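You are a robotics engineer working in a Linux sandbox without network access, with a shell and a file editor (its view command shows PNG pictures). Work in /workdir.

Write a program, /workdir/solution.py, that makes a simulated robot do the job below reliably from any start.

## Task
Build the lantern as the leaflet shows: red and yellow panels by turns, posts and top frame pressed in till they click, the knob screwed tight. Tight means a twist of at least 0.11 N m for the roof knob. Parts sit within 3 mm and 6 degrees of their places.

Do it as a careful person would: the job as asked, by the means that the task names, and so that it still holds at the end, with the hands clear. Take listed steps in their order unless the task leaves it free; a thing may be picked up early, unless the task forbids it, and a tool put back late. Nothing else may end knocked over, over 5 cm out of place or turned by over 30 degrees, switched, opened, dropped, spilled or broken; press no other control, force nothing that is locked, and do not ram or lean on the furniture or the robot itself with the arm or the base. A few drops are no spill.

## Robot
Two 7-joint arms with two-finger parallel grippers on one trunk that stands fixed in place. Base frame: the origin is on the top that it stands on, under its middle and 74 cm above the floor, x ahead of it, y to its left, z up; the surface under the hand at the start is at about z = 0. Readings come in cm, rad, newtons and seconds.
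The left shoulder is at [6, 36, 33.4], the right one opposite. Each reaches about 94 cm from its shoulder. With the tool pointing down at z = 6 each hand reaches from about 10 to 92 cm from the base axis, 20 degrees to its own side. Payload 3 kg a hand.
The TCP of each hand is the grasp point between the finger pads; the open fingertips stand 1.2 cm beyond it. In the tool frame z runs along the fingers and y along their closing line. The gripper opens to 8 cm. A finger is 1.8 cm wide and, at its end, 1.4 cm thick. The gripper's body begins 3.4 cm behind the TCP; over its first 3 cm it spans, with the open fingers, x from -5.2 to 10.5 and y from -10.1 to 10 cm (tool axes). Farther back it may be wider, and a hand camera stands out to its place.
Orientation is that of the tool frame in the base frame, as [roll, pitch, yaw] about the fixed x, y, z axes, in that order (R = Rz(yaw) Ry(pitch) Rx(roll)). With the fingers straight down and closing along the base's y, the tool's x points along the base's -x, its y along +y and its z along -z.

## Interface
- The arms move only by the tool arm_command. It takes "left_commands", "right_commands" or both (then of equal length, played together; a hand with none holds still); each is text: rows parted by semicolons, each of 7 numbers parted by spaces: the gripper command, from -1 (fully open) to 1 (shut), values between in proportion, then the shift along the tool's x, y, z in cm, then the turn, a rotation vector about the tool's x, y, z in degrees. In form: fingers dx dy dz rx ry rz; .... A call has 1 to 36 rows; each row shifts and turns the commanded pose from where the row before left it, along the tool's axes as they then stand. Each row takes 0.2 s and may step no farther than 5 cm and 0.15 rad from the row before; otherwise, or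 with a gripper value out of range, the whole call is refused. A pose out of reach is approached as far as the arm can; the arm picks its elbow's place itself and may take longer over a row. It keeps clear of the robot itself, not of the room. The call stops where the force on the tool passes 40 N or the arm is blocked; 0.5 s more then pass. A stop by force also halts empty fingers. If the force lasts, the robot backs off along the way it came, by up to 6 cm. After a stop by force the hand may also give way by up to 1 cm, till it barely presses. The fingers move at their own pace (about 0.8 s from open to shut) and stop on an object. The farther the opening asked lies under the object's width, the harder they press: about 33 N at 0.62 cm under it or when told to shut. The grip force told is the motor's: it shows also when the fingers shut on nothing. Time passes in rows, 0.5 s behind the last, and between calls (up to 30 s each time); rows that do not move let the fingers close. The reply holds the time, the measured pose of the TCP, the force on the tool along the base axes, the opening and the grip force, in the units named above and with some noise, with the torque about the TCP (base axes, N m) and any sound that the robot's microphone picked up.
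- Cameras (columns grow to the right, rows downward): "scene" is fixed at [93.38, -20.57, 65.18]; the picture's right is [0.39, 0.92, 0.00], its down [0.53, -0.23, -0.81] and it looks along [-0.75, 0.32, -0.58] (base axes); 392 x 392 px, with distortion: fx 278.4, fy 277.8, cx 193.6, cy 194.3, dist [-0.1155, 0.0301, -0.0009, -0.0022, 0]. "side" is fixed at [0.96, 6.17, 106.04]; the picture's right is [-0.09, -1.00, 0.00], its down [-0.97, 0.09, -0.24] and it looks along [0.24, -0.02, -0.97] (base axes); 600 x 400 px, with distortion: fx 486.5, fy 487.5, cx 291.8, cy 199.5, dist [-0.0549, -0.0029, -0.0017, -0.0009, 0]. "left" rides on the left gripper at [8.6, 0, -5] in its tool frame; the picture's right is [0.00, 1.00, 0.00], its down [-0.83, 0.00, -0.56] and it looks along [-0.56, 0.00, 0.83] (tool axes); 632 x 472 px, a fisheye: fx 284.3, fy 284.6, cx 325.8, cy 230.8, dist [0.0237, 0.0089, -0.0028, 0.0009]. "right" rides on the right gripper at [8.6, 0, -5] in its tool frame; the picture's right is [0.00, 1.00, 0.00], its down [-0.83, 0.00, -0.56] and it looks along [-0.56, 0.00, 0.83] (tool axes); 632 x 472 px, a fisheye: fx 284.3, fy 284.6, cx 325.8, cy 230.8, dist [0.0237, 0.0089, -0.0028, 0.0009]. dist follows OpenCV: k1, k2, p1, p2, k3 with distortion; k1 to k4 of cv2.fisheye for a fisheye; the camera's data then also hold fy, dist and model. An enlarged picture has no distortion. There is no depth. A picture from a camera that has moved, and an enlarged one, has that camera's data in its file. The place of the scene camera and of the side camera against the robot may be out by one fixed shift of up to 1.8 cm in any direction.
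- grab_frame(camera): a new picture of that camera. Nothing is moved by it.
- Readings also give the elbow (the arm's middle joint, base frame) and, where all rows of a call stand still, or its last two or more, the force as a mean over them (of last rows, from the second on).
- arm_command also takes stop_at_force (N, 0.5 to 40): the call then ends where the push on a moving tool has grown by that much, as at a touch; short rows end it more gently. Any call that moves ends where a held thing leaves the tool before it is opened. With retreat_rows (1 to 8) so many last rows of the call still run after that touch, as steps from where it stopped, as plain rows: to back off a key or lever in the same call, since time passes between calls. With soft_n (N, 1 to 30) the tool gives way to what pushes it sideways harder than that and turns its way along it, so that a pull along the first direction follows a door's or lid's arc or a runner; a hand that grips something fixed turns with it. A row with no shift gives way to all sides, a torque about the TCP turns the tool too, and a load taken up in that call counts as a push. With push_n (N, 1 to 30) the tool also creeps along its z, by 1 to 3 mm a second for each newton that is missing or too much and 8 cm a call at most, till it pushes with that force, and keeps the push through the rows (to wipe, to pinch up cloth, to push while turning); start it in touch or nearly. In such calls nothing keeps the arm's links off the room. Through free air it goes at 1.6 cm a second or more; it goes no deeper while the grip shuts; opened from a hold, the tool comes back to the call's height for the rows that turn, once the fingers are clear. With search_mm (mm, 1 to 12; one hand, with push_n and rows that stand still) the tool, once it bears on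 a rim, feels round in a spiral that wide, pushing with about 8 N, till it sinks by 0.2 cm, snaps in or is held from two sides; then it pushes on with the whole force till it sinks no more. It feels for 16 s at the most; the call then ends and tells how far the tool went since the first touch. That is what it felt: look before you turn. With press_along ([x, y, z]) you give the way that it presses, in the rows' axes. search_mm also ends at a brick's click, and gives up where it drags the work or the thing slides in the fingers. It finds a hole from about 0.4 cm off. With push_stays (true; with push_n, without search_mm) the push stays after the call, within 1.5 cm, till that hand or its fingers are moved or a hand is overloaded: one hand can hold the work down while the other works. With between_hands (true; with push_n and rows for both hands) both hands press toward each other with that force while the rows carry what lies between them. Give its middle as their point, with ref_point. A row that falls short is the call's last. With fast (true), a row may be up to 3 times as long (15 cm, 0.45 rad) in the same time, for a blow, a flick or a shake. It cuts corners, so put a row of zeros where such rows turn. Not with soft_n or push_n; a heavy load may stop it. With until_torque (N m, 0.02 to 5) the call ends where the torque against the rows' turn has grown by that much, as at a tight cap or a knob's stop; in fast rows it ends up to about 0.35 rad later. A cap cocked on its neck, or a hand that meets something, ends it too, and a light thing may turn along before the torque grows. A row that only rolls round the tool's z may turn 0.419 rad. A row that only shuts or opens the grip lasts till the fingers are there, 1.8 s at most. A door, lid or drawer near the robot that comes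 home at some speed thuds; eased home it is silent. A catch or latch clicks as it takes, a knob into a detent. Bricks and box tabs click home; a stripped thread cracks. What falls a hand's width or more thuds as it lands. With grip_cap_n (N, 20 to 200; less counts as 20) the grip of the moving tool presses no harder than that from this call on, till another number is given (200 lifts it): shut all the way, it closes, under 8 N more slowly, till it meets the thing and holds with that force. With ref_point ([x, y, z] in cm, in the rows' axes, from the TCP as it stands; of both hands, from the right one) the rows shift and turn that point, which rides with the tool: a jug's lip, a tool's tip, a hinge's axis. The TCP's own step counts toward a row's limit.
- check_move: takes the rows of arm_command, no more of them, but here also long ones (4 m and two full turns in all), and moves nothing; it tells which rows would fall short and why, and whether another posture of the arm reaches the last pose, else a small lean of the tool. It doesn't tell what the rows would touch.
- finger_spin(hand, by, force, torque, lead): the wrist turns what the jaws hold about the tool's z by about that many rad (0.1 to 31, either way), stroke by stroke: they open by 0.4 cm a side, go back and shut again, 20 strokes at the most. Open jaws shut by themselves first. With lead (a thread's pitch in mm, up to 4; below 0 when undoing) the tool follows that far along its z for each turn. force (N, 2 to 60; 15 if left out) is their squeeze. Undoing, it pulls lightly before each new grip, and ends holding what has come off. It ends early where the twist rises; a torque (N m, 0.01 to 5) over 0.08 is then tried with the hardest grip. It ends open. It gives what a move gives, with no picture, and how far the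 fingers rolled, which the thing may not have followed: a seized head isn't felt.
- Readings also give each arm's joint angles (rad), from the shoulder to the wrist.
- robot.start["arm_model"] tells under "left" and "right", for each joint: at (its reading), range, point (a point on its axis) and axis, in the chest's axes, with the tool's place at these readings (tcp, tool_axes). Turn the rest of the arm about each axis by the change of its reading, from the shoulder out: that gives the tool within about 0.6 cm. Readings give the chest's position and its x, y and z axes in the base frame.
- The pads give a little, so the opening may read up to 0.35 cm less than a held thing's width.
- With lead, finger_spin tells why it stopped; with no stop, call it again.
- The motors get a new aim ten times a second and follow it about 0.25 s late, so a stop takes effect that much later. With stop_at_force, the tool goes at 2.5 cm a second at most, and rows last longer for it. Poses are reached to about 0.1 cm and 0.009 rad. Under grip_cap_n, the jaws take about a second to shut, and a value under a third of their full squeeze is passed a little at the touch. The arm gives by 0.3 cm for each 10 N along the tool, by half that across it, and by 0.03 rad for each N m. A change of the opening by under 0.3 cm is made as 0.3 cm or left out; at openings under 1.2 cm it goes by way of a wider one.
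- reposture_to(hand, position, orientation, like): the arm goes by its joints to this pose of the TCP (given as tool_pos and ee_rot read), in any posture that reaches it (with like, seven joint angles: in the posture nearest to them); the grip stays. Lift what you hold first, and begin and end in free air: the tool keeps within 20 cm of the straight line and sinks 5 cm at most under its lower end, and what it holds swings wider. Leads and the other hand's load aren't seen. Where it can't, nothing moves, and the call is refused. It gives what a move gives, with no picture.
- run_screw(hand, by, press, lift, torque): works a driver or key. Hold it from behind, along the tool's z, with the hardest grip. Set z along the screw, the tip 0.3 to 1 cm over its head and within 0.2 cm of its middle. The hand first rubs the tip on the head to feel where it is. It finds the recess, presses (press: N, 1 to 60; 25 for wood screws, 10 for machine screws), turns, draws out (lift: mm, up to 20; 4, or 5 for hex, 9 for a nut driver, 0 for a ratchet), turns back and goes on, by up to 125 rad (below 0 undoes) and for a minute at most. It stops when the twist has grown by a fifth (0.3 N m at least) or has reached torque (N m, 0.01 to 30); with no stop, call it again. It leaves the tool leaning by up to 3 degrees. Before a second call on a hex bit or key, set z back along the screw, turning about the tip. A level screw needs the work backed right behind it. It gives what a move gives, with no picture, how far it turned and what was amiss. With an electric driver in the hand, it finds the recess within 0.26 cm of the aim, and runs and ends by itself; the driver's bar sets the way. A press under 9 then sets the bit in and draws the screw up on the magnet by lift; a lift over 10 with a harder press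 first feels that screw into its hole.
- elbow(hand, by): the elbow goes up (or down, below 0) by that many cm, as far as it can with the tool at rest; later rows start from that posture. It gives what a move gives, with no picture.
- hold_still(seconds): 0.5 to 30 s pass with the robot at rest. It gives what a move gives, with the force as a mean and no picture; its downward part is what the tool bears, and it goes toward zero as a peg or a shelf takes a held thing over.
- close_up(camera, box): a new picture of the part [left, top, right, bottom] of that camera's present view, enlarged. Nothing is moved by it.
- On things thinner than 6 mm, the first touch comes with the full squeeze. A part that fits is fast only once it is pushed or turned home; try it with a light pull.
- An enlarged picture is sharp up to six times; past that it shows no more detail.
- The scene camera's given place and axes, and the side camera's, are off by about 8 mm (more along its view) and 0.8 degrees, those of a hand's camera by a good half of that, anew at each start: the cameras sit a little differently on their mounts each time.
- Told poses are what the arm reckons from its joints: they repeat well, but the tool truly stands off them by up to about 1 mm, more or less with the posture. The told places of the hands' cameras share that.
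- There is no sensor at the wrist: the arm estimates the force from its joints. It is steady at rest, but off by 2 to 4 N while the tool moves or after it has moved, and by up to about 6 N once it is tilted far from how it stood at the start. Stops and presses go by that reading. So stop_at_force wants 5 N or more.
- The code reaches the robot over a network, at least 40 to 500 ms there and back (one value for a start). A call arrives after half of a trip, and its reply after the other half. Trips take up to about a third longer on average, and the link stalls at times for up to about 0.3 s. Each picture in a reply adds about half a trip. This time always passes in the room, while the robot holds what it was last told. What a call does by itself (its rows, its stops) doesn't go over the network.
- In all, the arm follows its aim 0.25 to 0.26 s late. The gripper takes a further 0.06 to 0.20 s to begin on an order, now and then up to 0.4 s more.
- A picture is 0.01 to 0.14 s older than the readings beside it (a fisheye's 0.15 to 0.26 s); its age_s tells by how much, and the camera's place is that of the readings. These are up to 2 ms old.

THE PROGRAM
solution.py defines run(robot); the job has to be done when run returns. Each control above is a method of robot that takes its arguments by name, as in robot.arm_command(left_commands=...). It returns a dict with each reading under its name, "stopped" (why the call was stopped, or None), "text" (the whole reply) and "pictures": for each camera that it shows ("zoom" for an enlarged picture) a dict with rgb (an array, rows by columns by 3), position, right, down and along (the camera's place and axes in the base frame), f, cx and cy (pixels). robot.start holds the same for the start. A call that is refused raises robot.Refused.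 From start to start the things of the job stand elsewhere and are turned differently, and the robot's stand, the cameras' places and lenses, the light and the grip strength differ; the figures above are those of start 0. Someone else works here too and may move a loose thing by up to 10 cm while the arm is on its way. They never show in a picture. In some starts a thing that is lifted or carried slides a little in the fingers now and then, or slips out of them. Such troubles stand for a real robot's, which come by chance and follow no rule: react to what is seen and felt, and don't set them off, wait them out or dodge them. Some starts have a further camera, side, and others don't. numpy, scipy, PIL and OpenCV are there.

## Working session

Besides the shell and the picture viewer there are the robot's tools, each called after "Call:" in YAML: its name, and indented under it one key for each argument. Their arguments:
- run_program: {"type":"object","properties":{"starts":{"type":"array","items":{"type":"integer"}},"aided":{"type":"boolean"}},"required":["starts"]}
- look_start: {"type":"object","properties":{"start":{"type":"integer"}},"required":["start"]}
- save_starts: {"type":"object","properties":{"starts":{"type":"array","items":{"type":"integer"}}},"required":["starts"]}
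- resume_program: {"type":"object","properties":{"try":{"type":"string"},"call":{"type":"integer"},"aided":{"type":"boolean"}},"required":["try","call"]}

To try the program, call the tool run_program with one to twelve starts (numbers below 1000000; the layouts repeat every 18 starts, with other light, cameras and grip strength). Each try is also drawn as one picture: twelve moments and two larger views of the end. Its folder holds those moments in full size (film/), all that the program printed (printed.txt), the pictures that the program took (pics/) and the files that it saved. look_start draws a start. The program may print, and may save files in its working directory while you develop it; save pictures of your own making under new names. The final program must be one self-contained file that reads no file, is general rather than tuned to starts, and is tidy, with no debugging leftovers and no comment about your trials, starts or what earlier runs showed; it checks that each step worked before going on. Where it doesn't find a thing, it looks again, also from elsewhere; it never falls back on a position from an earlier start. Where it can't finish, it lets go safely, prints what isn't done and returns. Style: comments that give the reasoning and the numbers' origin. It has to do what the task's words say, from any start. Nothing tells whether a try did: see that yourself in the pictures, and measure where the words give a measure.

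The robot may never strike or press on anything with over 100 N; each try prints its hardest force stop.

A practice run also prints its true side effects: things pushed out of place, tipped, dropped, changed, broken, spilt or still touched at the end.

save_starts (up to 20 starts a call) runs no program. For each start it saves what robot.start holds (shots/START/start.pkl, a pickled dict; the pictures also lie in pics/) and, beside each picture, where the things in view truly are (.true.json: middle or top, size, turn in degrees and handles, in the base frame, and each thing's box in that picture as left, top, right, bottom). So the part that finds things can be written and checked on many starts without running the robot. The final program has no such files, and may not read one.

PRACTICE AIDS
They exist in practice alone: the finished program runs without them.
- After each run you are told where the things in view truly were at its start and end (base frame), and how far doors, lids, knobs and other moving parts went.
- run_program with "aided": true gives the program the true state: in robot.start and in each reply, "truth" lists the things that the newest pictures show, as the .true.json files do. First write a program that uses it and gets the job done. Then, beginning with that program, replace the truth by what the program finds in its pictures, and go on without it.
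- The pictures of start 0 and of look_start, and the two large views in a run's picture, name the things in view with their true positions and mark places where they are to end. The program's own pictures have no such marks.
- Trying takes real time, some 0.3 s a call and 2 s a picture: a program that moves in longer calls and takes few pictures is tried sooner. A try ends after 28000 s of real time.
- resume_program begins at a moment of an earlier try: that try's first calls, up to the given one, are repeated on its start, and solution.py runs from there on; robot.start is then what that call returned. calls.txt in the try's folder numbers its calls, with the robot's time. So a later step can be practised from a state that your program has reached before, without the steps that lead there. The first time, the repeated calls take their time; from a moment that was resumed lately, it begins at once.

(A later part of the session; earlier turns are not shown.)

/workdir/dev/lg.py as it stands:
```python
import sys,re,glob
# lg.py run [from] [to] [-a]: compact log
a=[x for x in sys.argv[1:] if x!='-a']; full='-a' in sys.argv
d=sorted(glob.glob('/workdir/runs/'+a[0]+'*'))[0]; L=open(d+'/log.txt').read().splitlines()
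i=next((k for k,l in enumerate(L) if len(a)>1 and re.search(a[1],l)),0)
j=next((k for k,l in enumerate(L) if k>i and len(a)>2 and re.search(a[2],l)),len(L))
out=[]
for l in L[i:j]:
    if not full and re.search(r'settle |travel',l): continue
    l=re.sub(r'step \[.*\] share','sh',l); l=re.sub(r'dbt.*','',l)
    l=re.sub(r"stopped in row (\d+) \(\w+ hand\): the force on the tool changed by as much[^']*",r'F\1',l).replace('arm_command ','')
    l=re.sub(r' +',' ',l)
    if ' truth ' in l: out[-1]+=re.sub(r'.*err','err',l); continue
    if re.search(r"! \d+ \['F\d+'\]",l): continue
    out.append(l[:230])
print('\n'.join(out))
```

View /workdir/runs/035_start89/film.png

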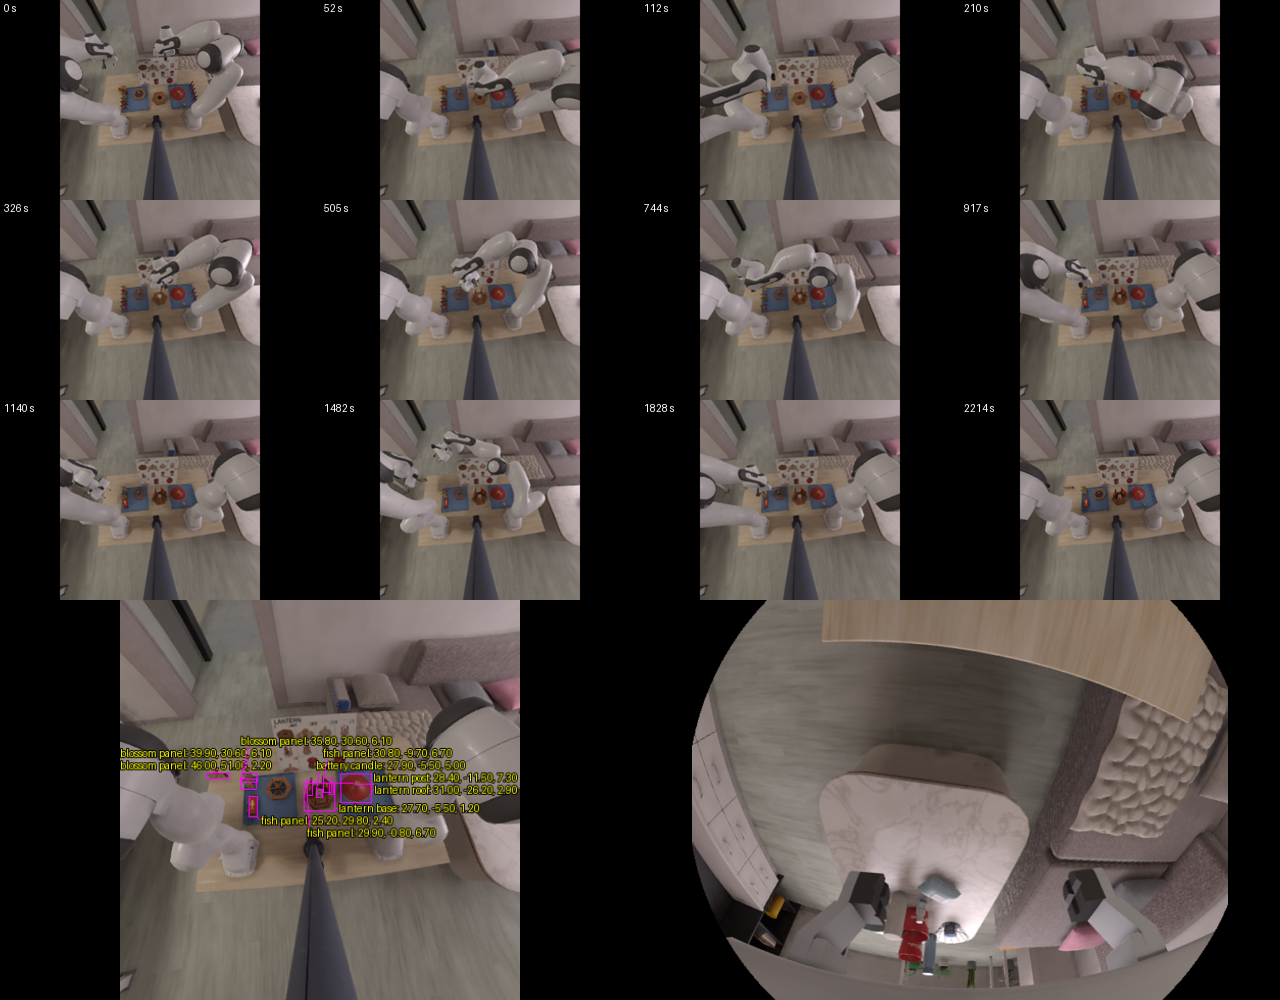

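```bash
cd /workdir && python3 dev/lg.py 035_start64 "===== red" "===== yellow" | cut -c1-190 | sed -n 15,75p; echo; python3 dev/lg.py 035_start64 "===== knob" | grep -v regrip | cut -c1-170 | head -50
```

```text
 414 ===== red panel (23.88 40.48 0.60 T0.0 y89.8) 547.7 call 368
 415 WAY 12.5 left (23.88 40.48 10.20 t30.0 h-0 y-0) -> (36.34 40.62 10.20 t30.0 h-1 y-1) False 4.4
 419 fit#48 red panel (23.78 40.43 0.60 T0.3 y89.9) sh 0.23 n7 err [ 0.15 -0.07 -0. ] tilt 2 yaw -90.0
 419 SETBACK the red panel isn't where it was
 419 ===== red panel (23.88 40.48 0.60 T0.0 y89.8) 554.1 call 374
 422 fit#49 red panel (23.67 40.63 0.60 T1.4 y89.9) sh 1.00 n50 err [-0.06 0.13 -0. ] tilt 2 yaw -90.0
 424 WAY 15.4 left (23.44 40.63 10.20 t28.6 h-0 y-0) -> (36.34 40.62 10.20 t30.0 h-1 y-1) False 4.4
 429 fit#50 red panel (23.49 40.57 0.60 T2.3 y89.8) sh 0.68 n34 err [-0.33 0.07 -0. ] tilt 2 yaw -90.0
 431 ! 387 ["left hand out of reach, approached as far as the arm can: row 1 (row 1: the arm would meet the robot's body; s"]
 431 SETBACK the hand met something on its way to the red panel
 431 ===== red panel (23.49 40.57 0.60 T2.3 y89.8) 570.3 call 387
 433 twisted [ 0.869 -0.829 -0.953 2.677 -0.518 1.58 0.41 ]
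 435 UNTWIST left (42.02 40.57 40.01 t0.1 h27 y10) [-0.12 -0.618 -0.005 2.482 -0.002 1.279 0.051]
 437 fit#51 red panel (23.69 40.63 0.60 T1.5 y89.9) sh 1.00 n50 err [-0.05 0.13 -0.01] tilt 2 yaw -90.0
 440 way? 16.5 left (23.41 40.63 11.59 t23.5 h-0 y180) -> (36.34 40.62 11.60 t25.0 h-1 y179) False left hand would fall short: row 9 (row 9: the arm would meet the robot's body; short by 2.5
 441 WAY 17.6 left (23.45 40.63 10.19 t28.5 h-0 y-0) -> (36.34 40.62 10.20 t30.0 h-1 y-1) False 4.4
 443 fit#52 red panel (23.44 40.58 0.60 T2.1 y89.8) sh 0.68 n34 err [-0.36 0.07 -0.01] tilt 2 yaw -90.0
 446 ! 410 ["left hand out of reach, approached as far as the arm can: row 2 (row 2: the arm would meet the robot's body; s"]
 446 ! 411 ["left hand out of reach, approached as far as the arm can: row 2 (row 2: the arm would meet the robot's body; s"]
 447 ! 412 ["left hand out of reach, approached as far as the arm can: row 2 (row 2: the arm would meet the robot's body; s"]
 448 gripped red panel 4.38 [-0.42 0. 0.728]
 452 fit#53 red panel framed (35.91 40.68 15.56 T2.5 y89.7) sh 0.76 n56 err [-0.15 0.06 -0.04] tilt 4 yaw -90.0
 470 fit#54 red panel framed (35.91 40.69 15.65 T3.6 y89.5) sh 0.80 n116 err [-0.15 0.09 0.03] tilt 4 yaw -90.0
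 470 fit#55 red panel framed (35.91 40.69 15.55 T4.0 y89.4) sh 0.89 n128 err [-0.1 0.1 -0.06] tilt 4 yaw -90.0
 470 fit#56 red panel framed (35.91 40.70 15.53 T4.2 y89.4) sh 0.94 n136 err [-0.09 0.1 -0.09] tilt 4 yaw -90.0
 477 touch -0.042 [ 0.056 -0.017] [-0.1 0. 2.3]
 478 ===== red panel (36.34 40.62 0.60 T0.0 y89.4) 636.1 call 433
 479 twisted [ 1.094 -0.595 -1.258 2.662 -0.579 1.271 0.361]
 481 UNTWIST left (42.00 40.58 40.03 t0.2 h-13 y9) [-0.127 -0.618 0.002 2.482 -0.002 1.283 0.026]
 481 WAY 4.4 left (36.34 40.62 10.20 t0.0 h89 y-91) -> (32.72 9.12 10.83 t0.3 h-136 y154) True 0.3
 484 fit#57 red panel (36.43 40.67 0.59 T0.3 y89.2) sh 1.00 n50 err [ 0. 0.07 -0.01] tilt 0 yaw -90.0
 488 gripped red panel 0.24 [-0.015 0. -0.002]
 494 fit#58 red panel framed (34.46 12.84 16.20 T1.1 y-25.7) sh 0.91 n42 err [ 0.05 -0.03 0. ] tilt 0 yaw 155.0
 495 fit#59 lantern (30.45 4.44 -0.01 T0.2 y34.3) sh 0.85 n344 
 495 lean [('fish', 0)] [([30.5, 4.4, 1.2], -85.0)]
 506 touch 0.026 [-0.012 -0.006] [ 1.9 -1.5 0.5]
 511 fit#60 red panel (32.66 9.09 1.16 T0.5 y-25.7) sh 1.00 n60 err [-0.06 -0.06 -0.04] tilt 0 yaw 155.0
 511 ===== red panel (19.68 40.50 0.60 T0.0 y89.8) 683.2 call 466
 512 WAY 18.7 left (19.68 40.50 11.60 t45.0 h-0 y-0) -> (36.42 40.67 11.59 t45.0 h-1 y-1) False 4.4
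 518 fit#61 red panel (19.53 40.68 0.60 T1.8 y89.5) sh 1.00 n50 err [-0.05 0.18 -0. ] tilt 2 yaw -90.0
 522 gripped red panel 4.37 [-0.008 -0. -0.053]
 526 fit#62 red panel framed (36.52 40.57 15.50 T0.5 y88.8) sh 1.00 n74 err [-0.08 0.12 -0. ] tilt 1 yaw -91.0
 537 touch 1.636 [0.04 0.079] [ 0.2 -2. 1.9]
 540 fit#63 red panel framed (36.39 40.63 15.55 T0.2 y89.2) sh 1.00 n74 err [-0.13 0.13 -0.05] tilt 0 yaw -90.0
 560 fit#64 red panel framed (36.39 40.63 15.58 T0.2 y89.2) sh 0.96 n141 err [-0.13 0.13 0.08] tilt 0 yaw -90.0
 560 fit#65 red panel framed (36.39 40.63 15.61 T0.2 y89.2) sh 0.96 n141 err [-0.13 0.13 0.11] tilt 0 yaw -90.0
 560 fit#66 red panel framed (36.40 40.64 15.55 T0.2 y89.2) sh 0.96 n141 err [-0.12 0.13 0.05] tilt 0 yaw -90.0
 570 touch 0.03 [-0.019 -0.078] [-0.2 -1.2 0.5]
 573 ===== red panel (36.42 40.67 0.59 T0.0 y89.2) 761.8 call 513
 574 WAY 4.2 left (36.42 40.67 9.49 t0.0 h-91 y89) -> (25.26 4.01 10.08 t0.2 h-112 y94) True 0.3
 579 fit#67 red panel (36.39 40.52 0.59 T0.5 y89.7) sh 1.00 n50 err [-0.06 -0.08 -0.01] tilt 0 yaw -90.0
 585 gripped red panel 0.24 [ 0.051 -0. 0.023]
 597 fit#68 red panel framed (21.43 3.69 16.38 T0.1 y94.2) sh 0.93 n41 err [-0.08 -0.02 -0.02] tilt 0 yaw -85.0
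 598 fit#69 lantern (30.51 4.36 0.02 T0.2 y34.3) sh 0.81 n325 
 599 lean [('fish', 0), ('fish', 0)] [([30.5, 4.4, 1.2], -85.0)]
 614 touch -0.043 [-0.03 -0.127] [-0.8 3.4 4.7]
 621 fit#70 red panel (25.29 3.90 1.17 T0.6 y94.6) sh 1.00 n60 err [-0.05 -0.02 -0.03] tilt 0 yaw -85.0

 845 ===== knob (6.36 -11.12 1.28 t90.0 h-3 y177) 1077.3 call 753
 854 seek knob (5.04 -11.66 -0.00 T0.0 y7.7) 0.617
 856 twisted [ 0.248 0.08 0.826 2.196 -0.073 0.899 1.119]
 859 UNTWIST left (42.01 -10.91 39.97 t0.2 h-72 y-61) [ 0.894 0.098 0.024 1.77 -0.003 1.279 -0.147]
 863 seek knob (4.22 -10.51 1.28 t90.0 h135 y-45) 0.673
 865 fit#95 knob framed (4.80 -12.52 1.25 t89.9 h-90 y90) sh 0.89 n118 err [-20.79 -11.62 -6.05] tilt 0 yaw -10.0
 865 identify knob (4.80 -12.52 1.25 t89.9 h-90 y90) 0.887 0.901 #95
 881 WAY 19.9 left (4.86 -11.07 2.46 t21.1 h31 y-105) -> (40.66 53.85 2.05 t55.0 h15 y15) False 2.55
 890 fit#96 knob (4.77 -12.57 1.24 t90.0 h-90 y90) sh 0.81 n46 err [-20.83 -11.67 -6.06] tilt 0 yaw -10.0
 895 gripped knob 2.48 [-0.013 -0. -0.088]
 905 fit#97 knob framed (39.82 53.99 2.66 T19.9 y179.6) sh 0.16 n7 err [ 9.2 43.53 -2.85] tilt 0 yaw -115.0
 921 fit#98 knob framed (39.93 54.01 2.57 T20.2 y179.7) sh 0.43 n41 err [ 9.3 43.53 -2.95] tilt 0 yaw -115.0
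 921 fit#99 knob framed (40.02 54.12 2.39 T20.3 y-179.6) sh 0.49 n44 err [ 9.41 43.56 -3.13] tilt 0 yaw -115.0
 921 fit#100 knob framed (39.90 53.85 2.31 T18.7 y178.6) sh 0.37 n38 err [ 9.3 43.52 -3.19] tilt 0 yaw -115.0
 925 touch -0.002 [-0.044 0.064] [-2.1 -1.7 -1.2]
 927 ===== knob (40.00 54.00 0.29 T20.0 y179.1) 1165.1 call 804
 931 seek knob (40.01 53.73 0.00 T0.0 y19.6) 0.714
 932 twisted [ 0.171 -0.042 -0.67 2.707 -0.065 0.468 0.075]
 935 UNTWIST left (41.98 55.08 40.00 t0.1 h-113 y28) [-0.475 -0.475 -0.01 2.375 -0.007 1.239 0.01 ]
 941 seek knob (39.65 53.93 0.00 T0.0 y15.7) 0.697
 942 fit#101 knob framed (40.87 54.35 1.23 t89.9 h29 y-151) sh 0.30 n43 err [ 9.2 43.14 -6.07] tilt 0 yaw -115.0
 942 fit#102 knob framed (40.74 54.27 1.17 t89.9 h28 y-152) sh 0.30 n43 err [ 9.06 43.08 -6.13] tilt 0 yaw -115.0
 942 fit#103 knob framed (39.73 53.75 -0.05 T0.1 y-11.7) sh 0.95 n87 err [ 9.73 43.44 -5.45] tilt 0 yaw -115.0
 942 identify knob (39.73 53.75 -0.05 T0.1 y-11.7) 0.946 0.856 #103
 944 WAY 0.3 left (39.73 53.74 1.40 t0.1 h-95 y-102) -> (30.49 4.33 20.29 t0.2 h-101 y-71) True 2.55
 947 fit#104 knob (39.84 53.76 -0.05 T0.0 y-11.7) sh 0.94 n49 err [ 9.84 43.46 -5.45] tilt 0 yaw -115.0
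 950 gripped knob 2.52 [-0.008 0. -0.097]
 954 fit#105 knob framed (30.45 4.48 21.33 T0.2 y18.5) sh 0.91 n39 err [-0.15 0.07 7.33] tilt 0 yaw -159.0
 955 fit#106 lantern (30.50 4.46 -0.01 T0.1 y33.7) sh 0.85 n118 
 955 lean [('fish', 0), ('blos', 0), ('fish', 0), ('blos', 2), ('fish', 0), ('blos', 0)] [([30.5, 4.4, 1.2], -85.0)]
 961 touch 0.295 [-0.017 0.003] [1.4 1.3 1.9]
 964 fit#107 knob framed (30.53 4.41 21.33 T0.3 y18.4) sh 0.82 n36 err [-0.08 0.02 7.33] tilt 0 yaw -159.0
 976 fit#108 knob framed (30.54 4.42 21.34 T0.2 y18.4) sh 0.49 n49 err [-0.07 0.02 7.34] tilt 0 yaw -159.0
 976 fit#109 knob framed (30.54 4.41 21.34 T0.6 y18.3) sh 0.49 n49 err [-0.07 0.03 7.34] tilt 0 yaw -159.0
 977 fit#110 knob framed (30.55 4.32 20.49 T0.5 y18.4) sh 0.18 n19 err [-0.06 -0.07 6.49] tilt 0 yaw -159.0
 978 fit#111 lantern (30.51 4.45 -0.03 T0.0 y33.7) sh 0.90 n120 
 978 lean [('fish', 0), ('blos', 0), ('fish', 0), ('blos', 2), ('fish', 0), ('blos', 0)] [([30.5, 4.4, 1.2], -85.0)]
 980 touch 0.177 [-0.1 0.016] [0.9 1.4 1.2]
 988 stroke 144.091 134.989 0.0 None (30.63 4.25 20.21 t0.4 h145 y149) [-0.03 0.12 -0.02] [ 3.9 -2. 8.3] 2.52 [([30.6, 4.3, 1.2], -86.0)]
1004 stroke 229.691 214.974 134.989 None (30.42 4.33 20.26 t0.8 h129 y154) [ 0.15 0.09 -0.01] [ 5.2 -1.1 10.8] 2.49 [([30.5, 4.4, 1.2], -86.0)]
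1019 stroke 229.118 215.604 349.963 None (30.47 4.34 20.23 t0.3 h97 y153) [ 0.27 0.3 -0.09] [ 3.7 -2.3 9.4] 2.52 [([30.5, 4.4, 1.2], -86.0)]
1037 stroke 230.207 215.203 565.567 None (30.43 4.39 20.07 t0.4 h-80 y155) [-0.1 -0.08 -0.02] [-2.7 -3.2 10.5] 2.48 [([30.5, 4.4, 1.2], -86.0)]
1052 stroke 229.29 214.687 780.77 None (30.40 4.41 20.10 t0.4 h-144 y154) [-0.09 -0.01 0. ] [-2.9 -1.1 12.3] 2.52 [([30.5, 4.4, 1.2], -86.0)]
1070 stroke 229.405 215.489 995.457 None (30.41 4.40 20.05 t0.4 h-75 y153) [-0.08 0.07 -0.03] [-0.4 6.2 11.5] 2.48 [([30.5, 4.4, 1.2], -86.0)]
1092 stroke 229.92 214.687 1210.946 None (30.46 4.38 19.92 t0.4 h-158 y154) [ 0.13 0.25 -0.03] [ 3.2 3. 12.3] 2.52 [([30.5, 4.4, 1.2], -86.0)]
1133 stroke 229.634 216.12 1425.634 None (30.43 4.41 19.85 t0.6 h103 y153) [ 0.04 -0.1 0.05] [-0.5 0.6 11.2] 2.48 [([30.5, 4.4, 1.2], -86.0)]
1157 stroke 230.837 216.922 1641.753 None (30.44 4.41 19.87 t0.6 h-4 y154) [0.28 0.14 0.08] [-0.1 -0.2 9.8] 2.52 [([30.5, 4.4, 1.2], -86.0)]
1190 stroke 230.321 215.833 1858.675 None (30.48 4.41 19.74 t0.1 h116 y154) [0.02 0.01 0.04] [-2. -3.5 9.5] 2.48 [([30.5, 4.5, 1.2], -86.0)]
1203 ! 925 ['stopped in row 7 (left hand): the torque grew by the amount asked; the commanded pose is now the measured one']
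1203 stroke 229.92 26.986 2074.508 stopped in row 7 ( (30.39 4.41 19.69 t0.1 h-101 y-11) [0.13 0.18 0. ] [0.7 1.4 0.4] 2.49 [([30.5, 4.5, 1.2], -86.0)]
```

```bash
cd /workdir && python3 dev/lg.py 035_start54 "===== candle h" "===== post" | cut -c1-190 | head -50; for s in 54 64 83 89; do echo $s; grep -c "touch" runs/035_start$s/log.txt; grep " touch" runs/035_start$s/log.txt | awk '{printf "%s ", $3}'; echo; grep -c LEANS runs/035_start$s/log.txt; grep -c UNTWIST runs/035_start$s/log.txt; tail -1 runs/035_start$s/log.txt | cut -c1-60; done
```

```text
 77 ===== candle holder (0.40 23.96 0.00 T0.0 y0.1) 110.7 call 71
 86 seek candle holder (-0.00 23.88 0.00 T0.0 y-1.9) 0.909
 93 seek candle holder (-0.01 23.87 0.00 T0.0 y-1.8) 0.942
 95 fit#9 candle holder framed (0.08 23.96 2.86 t0.6 h156 y-8) sh 0.90 n137 err [-0.01 -0.05 0.06] tilt 0 yaw 71.0
 95 fit#10 candle holder framed (0.11 23.95 -0.05 T0.6 y-8.5) sh 0.81 n171 err [-0.01 -0.05 -0.05] tilt 0 yaw 71.0
 95 identify candle holder (0.11 23.95 -0.05 T0.6 y-8.5) 0.807 0.589 #10
 99 way? 10.8 left (0.08 23.95 2.95 t50.4 h-129 y-128) -> (31.22 5.06 4.20 t50.0 h-137 y-137) False left hand would fall short: row 6, 7, 8, 9 (row 6: the arm would meet the robot's body; sh
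 100 way? 11.1 left (0.08 23.95 2.95 t30.4 h-129 y52) -> (31.22 5.06 4.20 t30.0 h13 y-167) False left hand would fall short: row 8, 9 (row 8: the arm would meet the robot's body; short by 2.
 101 way? 12.4 left (0.08 23.95 2.95 t50.3 h-114 y-113) -> (31.22 5.06 4.20 t50.0 h-137 y-137) False left hand would fall short: row 6, 7, 8 (row 6: the arm would meet the robot's body; shor
 101 way? 12.6 left (0.08 23.95 2.95 t30.3 h-114 y67) -> (31.22 5.06 4.20 t30.0 h13 y-167) False left hand would fall short: row 6, 7, 8, 9 (row 6: joint 2, 7 at its end (1 is at the shoulde
 102 way? 13.2 left (0.08 23.95 2.95 t55.4 h-129 y-128) -> (31.22 5.06 4.20 t55.0 h-62 y-62) False left hand would fall short: row 7, 8, 9 (row 7: the arm would meet the robot's body; short 
 103 way? 14.5 left (0.08 23.95 2.55 t30.4 h-129 y52) -> (46.00 54.00 2.60 t30.0 h30 y-150) False left hand would fall short: row 8, 9 (row 8: the arm would meet the robot's body; short by 3
 104 way? 15.0 left (0.08 23.95 2.55 t55.4 h-129 y-128) -> (46.00 54.00 2.60 t55.0 h-15 y-15) False left hand would fall short: row 7, 8, 9 (row 7: the arm would meet the robot's body; short
 104 way? 15.9 left (0.08 23.95 2.95 t55.3 h-114 y-113) -> (31.22 5.06 4.20 t55.0 h-62 y-62) False left hand would fall short: row 6, 7, 8 (row 6: the arm would meet the robot's body; short 
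 106 way? 16.0 left (0.08 23.95 2.92 t35.3 h-114 y67) -> (46.00 54.00 2.97 t35.0 h30 y-150) False left hand would fall short: row 6, 7, 8 (row 6: joint 2, 7 at its end (1 is at the shoulder)
 107 way? 16.7 left (0.08 23.95 2.55 t50.4 h-129 y-128) -> (46.00 54.00 2.60 t50.0 h-0 y-0) False left hand would fall short: row 6, 7, 8, 9 (row 6: the arm would meet the robot's body; shor
 108 way? 16.8 left (0.08 23.95 2.55 t30.3 h-114 y67) -> (46.00 54.00 2.60 t30.0 h30 y-150) False left hand would fall short: row 6, 7, 8, 9 (row 6: joint 2, 7 at its end (1 is at the should
 109 way? 17.6 left (0.08 23.95 2.95 t35.4 h-129 y52) -> (46.00 54.00 3.00 t35.0 h30 y-150) False left hand would fall short: row 8, 9 (row 8: the arm would meet the robot's body; short by 2
 109 way? 17.9 left (0.08 23.95 2.55 t60.4 h-129 y-128) -> (46.00 54.00 2.60 t60.0 h-15 y-15) False left hand would fall short: row 7, 8, 9 (row 7: the arm would meet the robot's body; short
 112 way? 18.4 left (0.08 23.95 2.95 t35.3 h-114 y67) -> (46.00 54.00 3.00 t35.0 h30 y-150) False left hand would fall short: row 6, 7, 8 (row 6: joint 2, 7 at its end (1 is at the shoulder)
 113 way? 19.0 left (0.08 23.95 2.55 t55.3 h-114 y-113) -> (46.00 54.00 2.60 t55.0 h-15 y-15) False left hand would fall short: row 6, 7, 8 (row 6: the arm would meet the robot's body; short
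 114 way? 19.2 left (0.08 23.95 2.95 t35.4 h-129 y52) -> (46.00 54.00 3.00 t35.0 h30 y-150) False left hand would fall short: row 8, 9 (row 8: the arm would meet the robot's body; short by 2
 114 way? 19.7 left (0.08 23.95 2.55 t50.3 h-114 y-113) -> (46.00 54.00 2.60 t50.0 h0 y0) False left hand would fall short: row 6, 7, 8 (row 6: the arm would meet the robot's body; short by 
 115 way? 20.7 left (0.09 23.95 1.64 t50.4 h-129 y-128) -> (46.00 54.00 1.69 t50.0 h-0 y-0) False left hand would fall short: row 6, 7, 8 (row 6: the arm would meet the robot's body; short b
 116 way? 21.4 left (0.09 23.95 1.93 t30.4 h-129 y52) -> (45.99 54.00 1.98 t30.0 h30 y-150) False left hand would fall short: row 7, 8, 9 (row 7: the arm would meet the robot's body; short b
 117 way? 22.6 left (0.09 23.95 1.89 t55.4 h-129 y-128) -> (46.00 54.00 1.94 t55.0 h-15 y-15) False left hand would fall short: row 7, 8, 9 (row 7: the arm would meet the robot's body; short
 118 way? 23.3 left (0.09 23.95 1.91 t30.3 h-114 y67) -> (46.00 54.00 1.96 t30.0 h30 y-150) False left hand would fall short: row 6, 7, 8, 9 (row 6: joint 2, 7 at its end (1 is at the should
 119 way? 23.5 left (0.08 23.95 2.95 t60.4 h-129 y-128) -> (46.00 54.00 3.00 t60.0 h-15 y-15) False left hand would fall short: row 7, 8, 9 (row 7: the arm would meet the robot's body; short
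 119 way? 24.2 left (0.09 23.95 1.65 t50.3 h-114 y-113) -> (46.00 54.00 1.70 t50.0 h0 y0) False left hand would fall short: row 6, 7, 8 (row 6: the arm would meet the robot's body; short by 
 120 way? 24.3 left (0.09 23.95 1.95 t30.5 h-144 y37) -> (45.99 54.00 2.00 t30.0 h30 y-150) False left hand would fall short: row 6, 7, 8, 9 (row 6: joint 4, 7 at its end (1 is at the should
 120 way? 25.5 left (0.08 23.95 3.92 t40.3 h-114 y67) -> (45.99 54.01 3.97 t40.0 h30 y-150) False left hand would fall short: row 6, 7, 8 (row 6: joint 2, 7 at its end (1 is at the shoulder)
 121 way? 26.3 left (0.08 23.95 3.02 t65.4 h-129 y-128) -> (46.00 54.00 3.07 t65.0 h-15 y-15) False left hand would fall short: row 7, 8, 9 (row 7: the arm would meet the robot's body; short
 121 way? 26.4 left (0.08 23.95 3.92 t40.3 h-114 y67) -> (45.99 54.01 3.97 t40.0 h30 y-150) False left hand would fall short: row 6, 7, 8 (row 6: joint 2, 7 at its end (1 is at the shoulder)
 122 way? 27.2 left (0.08 23.95 3.02 t65.4 h-129 y-128) -> (46.00 54.00 3.07 t65.0 h-15 y-15) False left hand would fall short: row 7, 8, 9 (row 7: the arm would meet the robot's body; short
 126 way? 27.6 right (0.08 23.95 4.07 t75.5 h-144 y-143) -> (43.00 -50.99 4.12 t75.0 h-45 y-45) False right hand would fall short: row 6, 7, 8, 9, 10, 11, 12, 13, 14 (row 6: the arm would me
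 127 way? 27.8 left (0.08 23.95 3.94 t40.4 h-129 y52) -> (45.99 54.00 3.99 t40.0 h30 y-150) False left hand would fall short: row 5, 6, 7, 8 (row 5: joint 4, 7 at its end (1 is at the should
 127 way? 28.7 left (0.08 23.95 3.94 t40.4 h-129 y52) -> (45.99 54.00 3.99 t40.0 h30 y-150) False left hand would fall short: row 5, 6, 7, 8 (row 5: joint 4, 7 at its end (1 is at the should
 129 way? 29.3 left (0.08 23.95 4.07 t75.5 h-144 y-143) -> (45.99 53.99 4.12 t75.0 h75 y75) False left hand would fall short: row 11 (row 11: the arm would meet the robot's body; short by 6.
 129 way? 30.5 left (0.09 23.95 2.46 t60.4 h-129 y-128) -> (45.99 54.01 2.51 t60.0 h-15 y-15) False left hand would fall short: row 6, 7, 9, 10, 11 (row 6: joint 2, 4 at its end (1 is at the
 130 way? 32.0 left (0.10 23.95 1.74 t55.4 h-129 y-128) -> (45.99 54.01 1.79 t55.0 h-15 y-15) False left hand would fall short: row 7, 9, 10, 11 (row 7: the arm would meet the robot's body; 
 133 in the way candle (10.15 20.96 0.00 T0.0 y17.6)
 143 seek candle (16.62 24.67 1.80 t90.0 h4 y-176) 0.909
 146 twisted [-0.033 0.29 1.152 2.187 -0.244 0.613 -0.311]
 149 UNTWIST right (42.00 17.39 40.00 t0.1 h154 y64) [ 0.946 0.269 0.038 1.539 -0.012 1.333 -0.134]
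 159 seek candle (10.45 21.11 0.00 T0.0 y8.7) 0.952
 161 fit#11 candle framed (10.62 21.17 -0.05 T0.4 y0.0) sh 0.90 n107 err [-0.07 0.15 -0.05] tilt 0 yaw 17.0
 161 identify candle (10.62 21.17 -0.05 T0.4 y0.0) 0.899 0.964 #11
 163 twisted [-0.475 0.572 1.541 2.318 -0.7 0.597 -3.196]
 167 UNTWIST right (41.97 13.44 40.01 t0.3 h-76 y62) [ 0.955 0.157 -0.016 1.693 0.005 1.29 -0.15 ]
 168 WAY 7.8 right (10.63 21.14 4.00 t20.4 h-75 y105) -> (43.00 -51.00 4.05 t20.0 h-30 y150) False 3.6
54
27
0.015 0.016 -0.091 -0.037 0.113 -0.004 0.008 0.009 -0.009 0.999 -0.021 -0.027 0.009 1.541 1.644 1.602 1.648 1.506 0.063 -0.107 -0.061 -0.015 -0.01 0.106 -0.048 -0.143 -0.049 
0
14
1486  stroke 236.395 19.595 2118.225 None (31.25 4.99 19.45 
64
22
0.832 0.029 -0.037 0.072 0.025 0.051 0.052 0.034 0.038 -0.042 0.026 1.636 0.03 -0.043 0.007 -0.054 -0.016 0.123 -0.008 -0.002 0.295 0.177 
0
11
1218  stroke 234.905 19.079 2115.303 None (30.41 4.42 19.57 
83
15
-0.017 -0.051 0.145 -0.12 -0.019 0.141 0.975 0.883 0.077 -0.025 0.077 -0.036 0.023 -0.074 -0.052 
0
10
1085 in the way None None
89
42
0.021 -0.004 -0.005 0.006 0.015 -0.115 0.994 1.355 0.015 1.06 0.026 -0.019 -0.03 1.522 1.558 1.547 1.592 1.557 1.576 -0.035 1.564 1.6 -0.023 1.569 1.612 1.598 1.52 0.047 0.17 1.543 1.534 0.023 -0.043 1.447 -0.006 -0.001 -0.012 1.533 1.557 0.025 -0.042 1.418 
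1
15
1776  pressed -0.062 [-0.056 -0.002] [-0.2  0.5  1.9] 6
```

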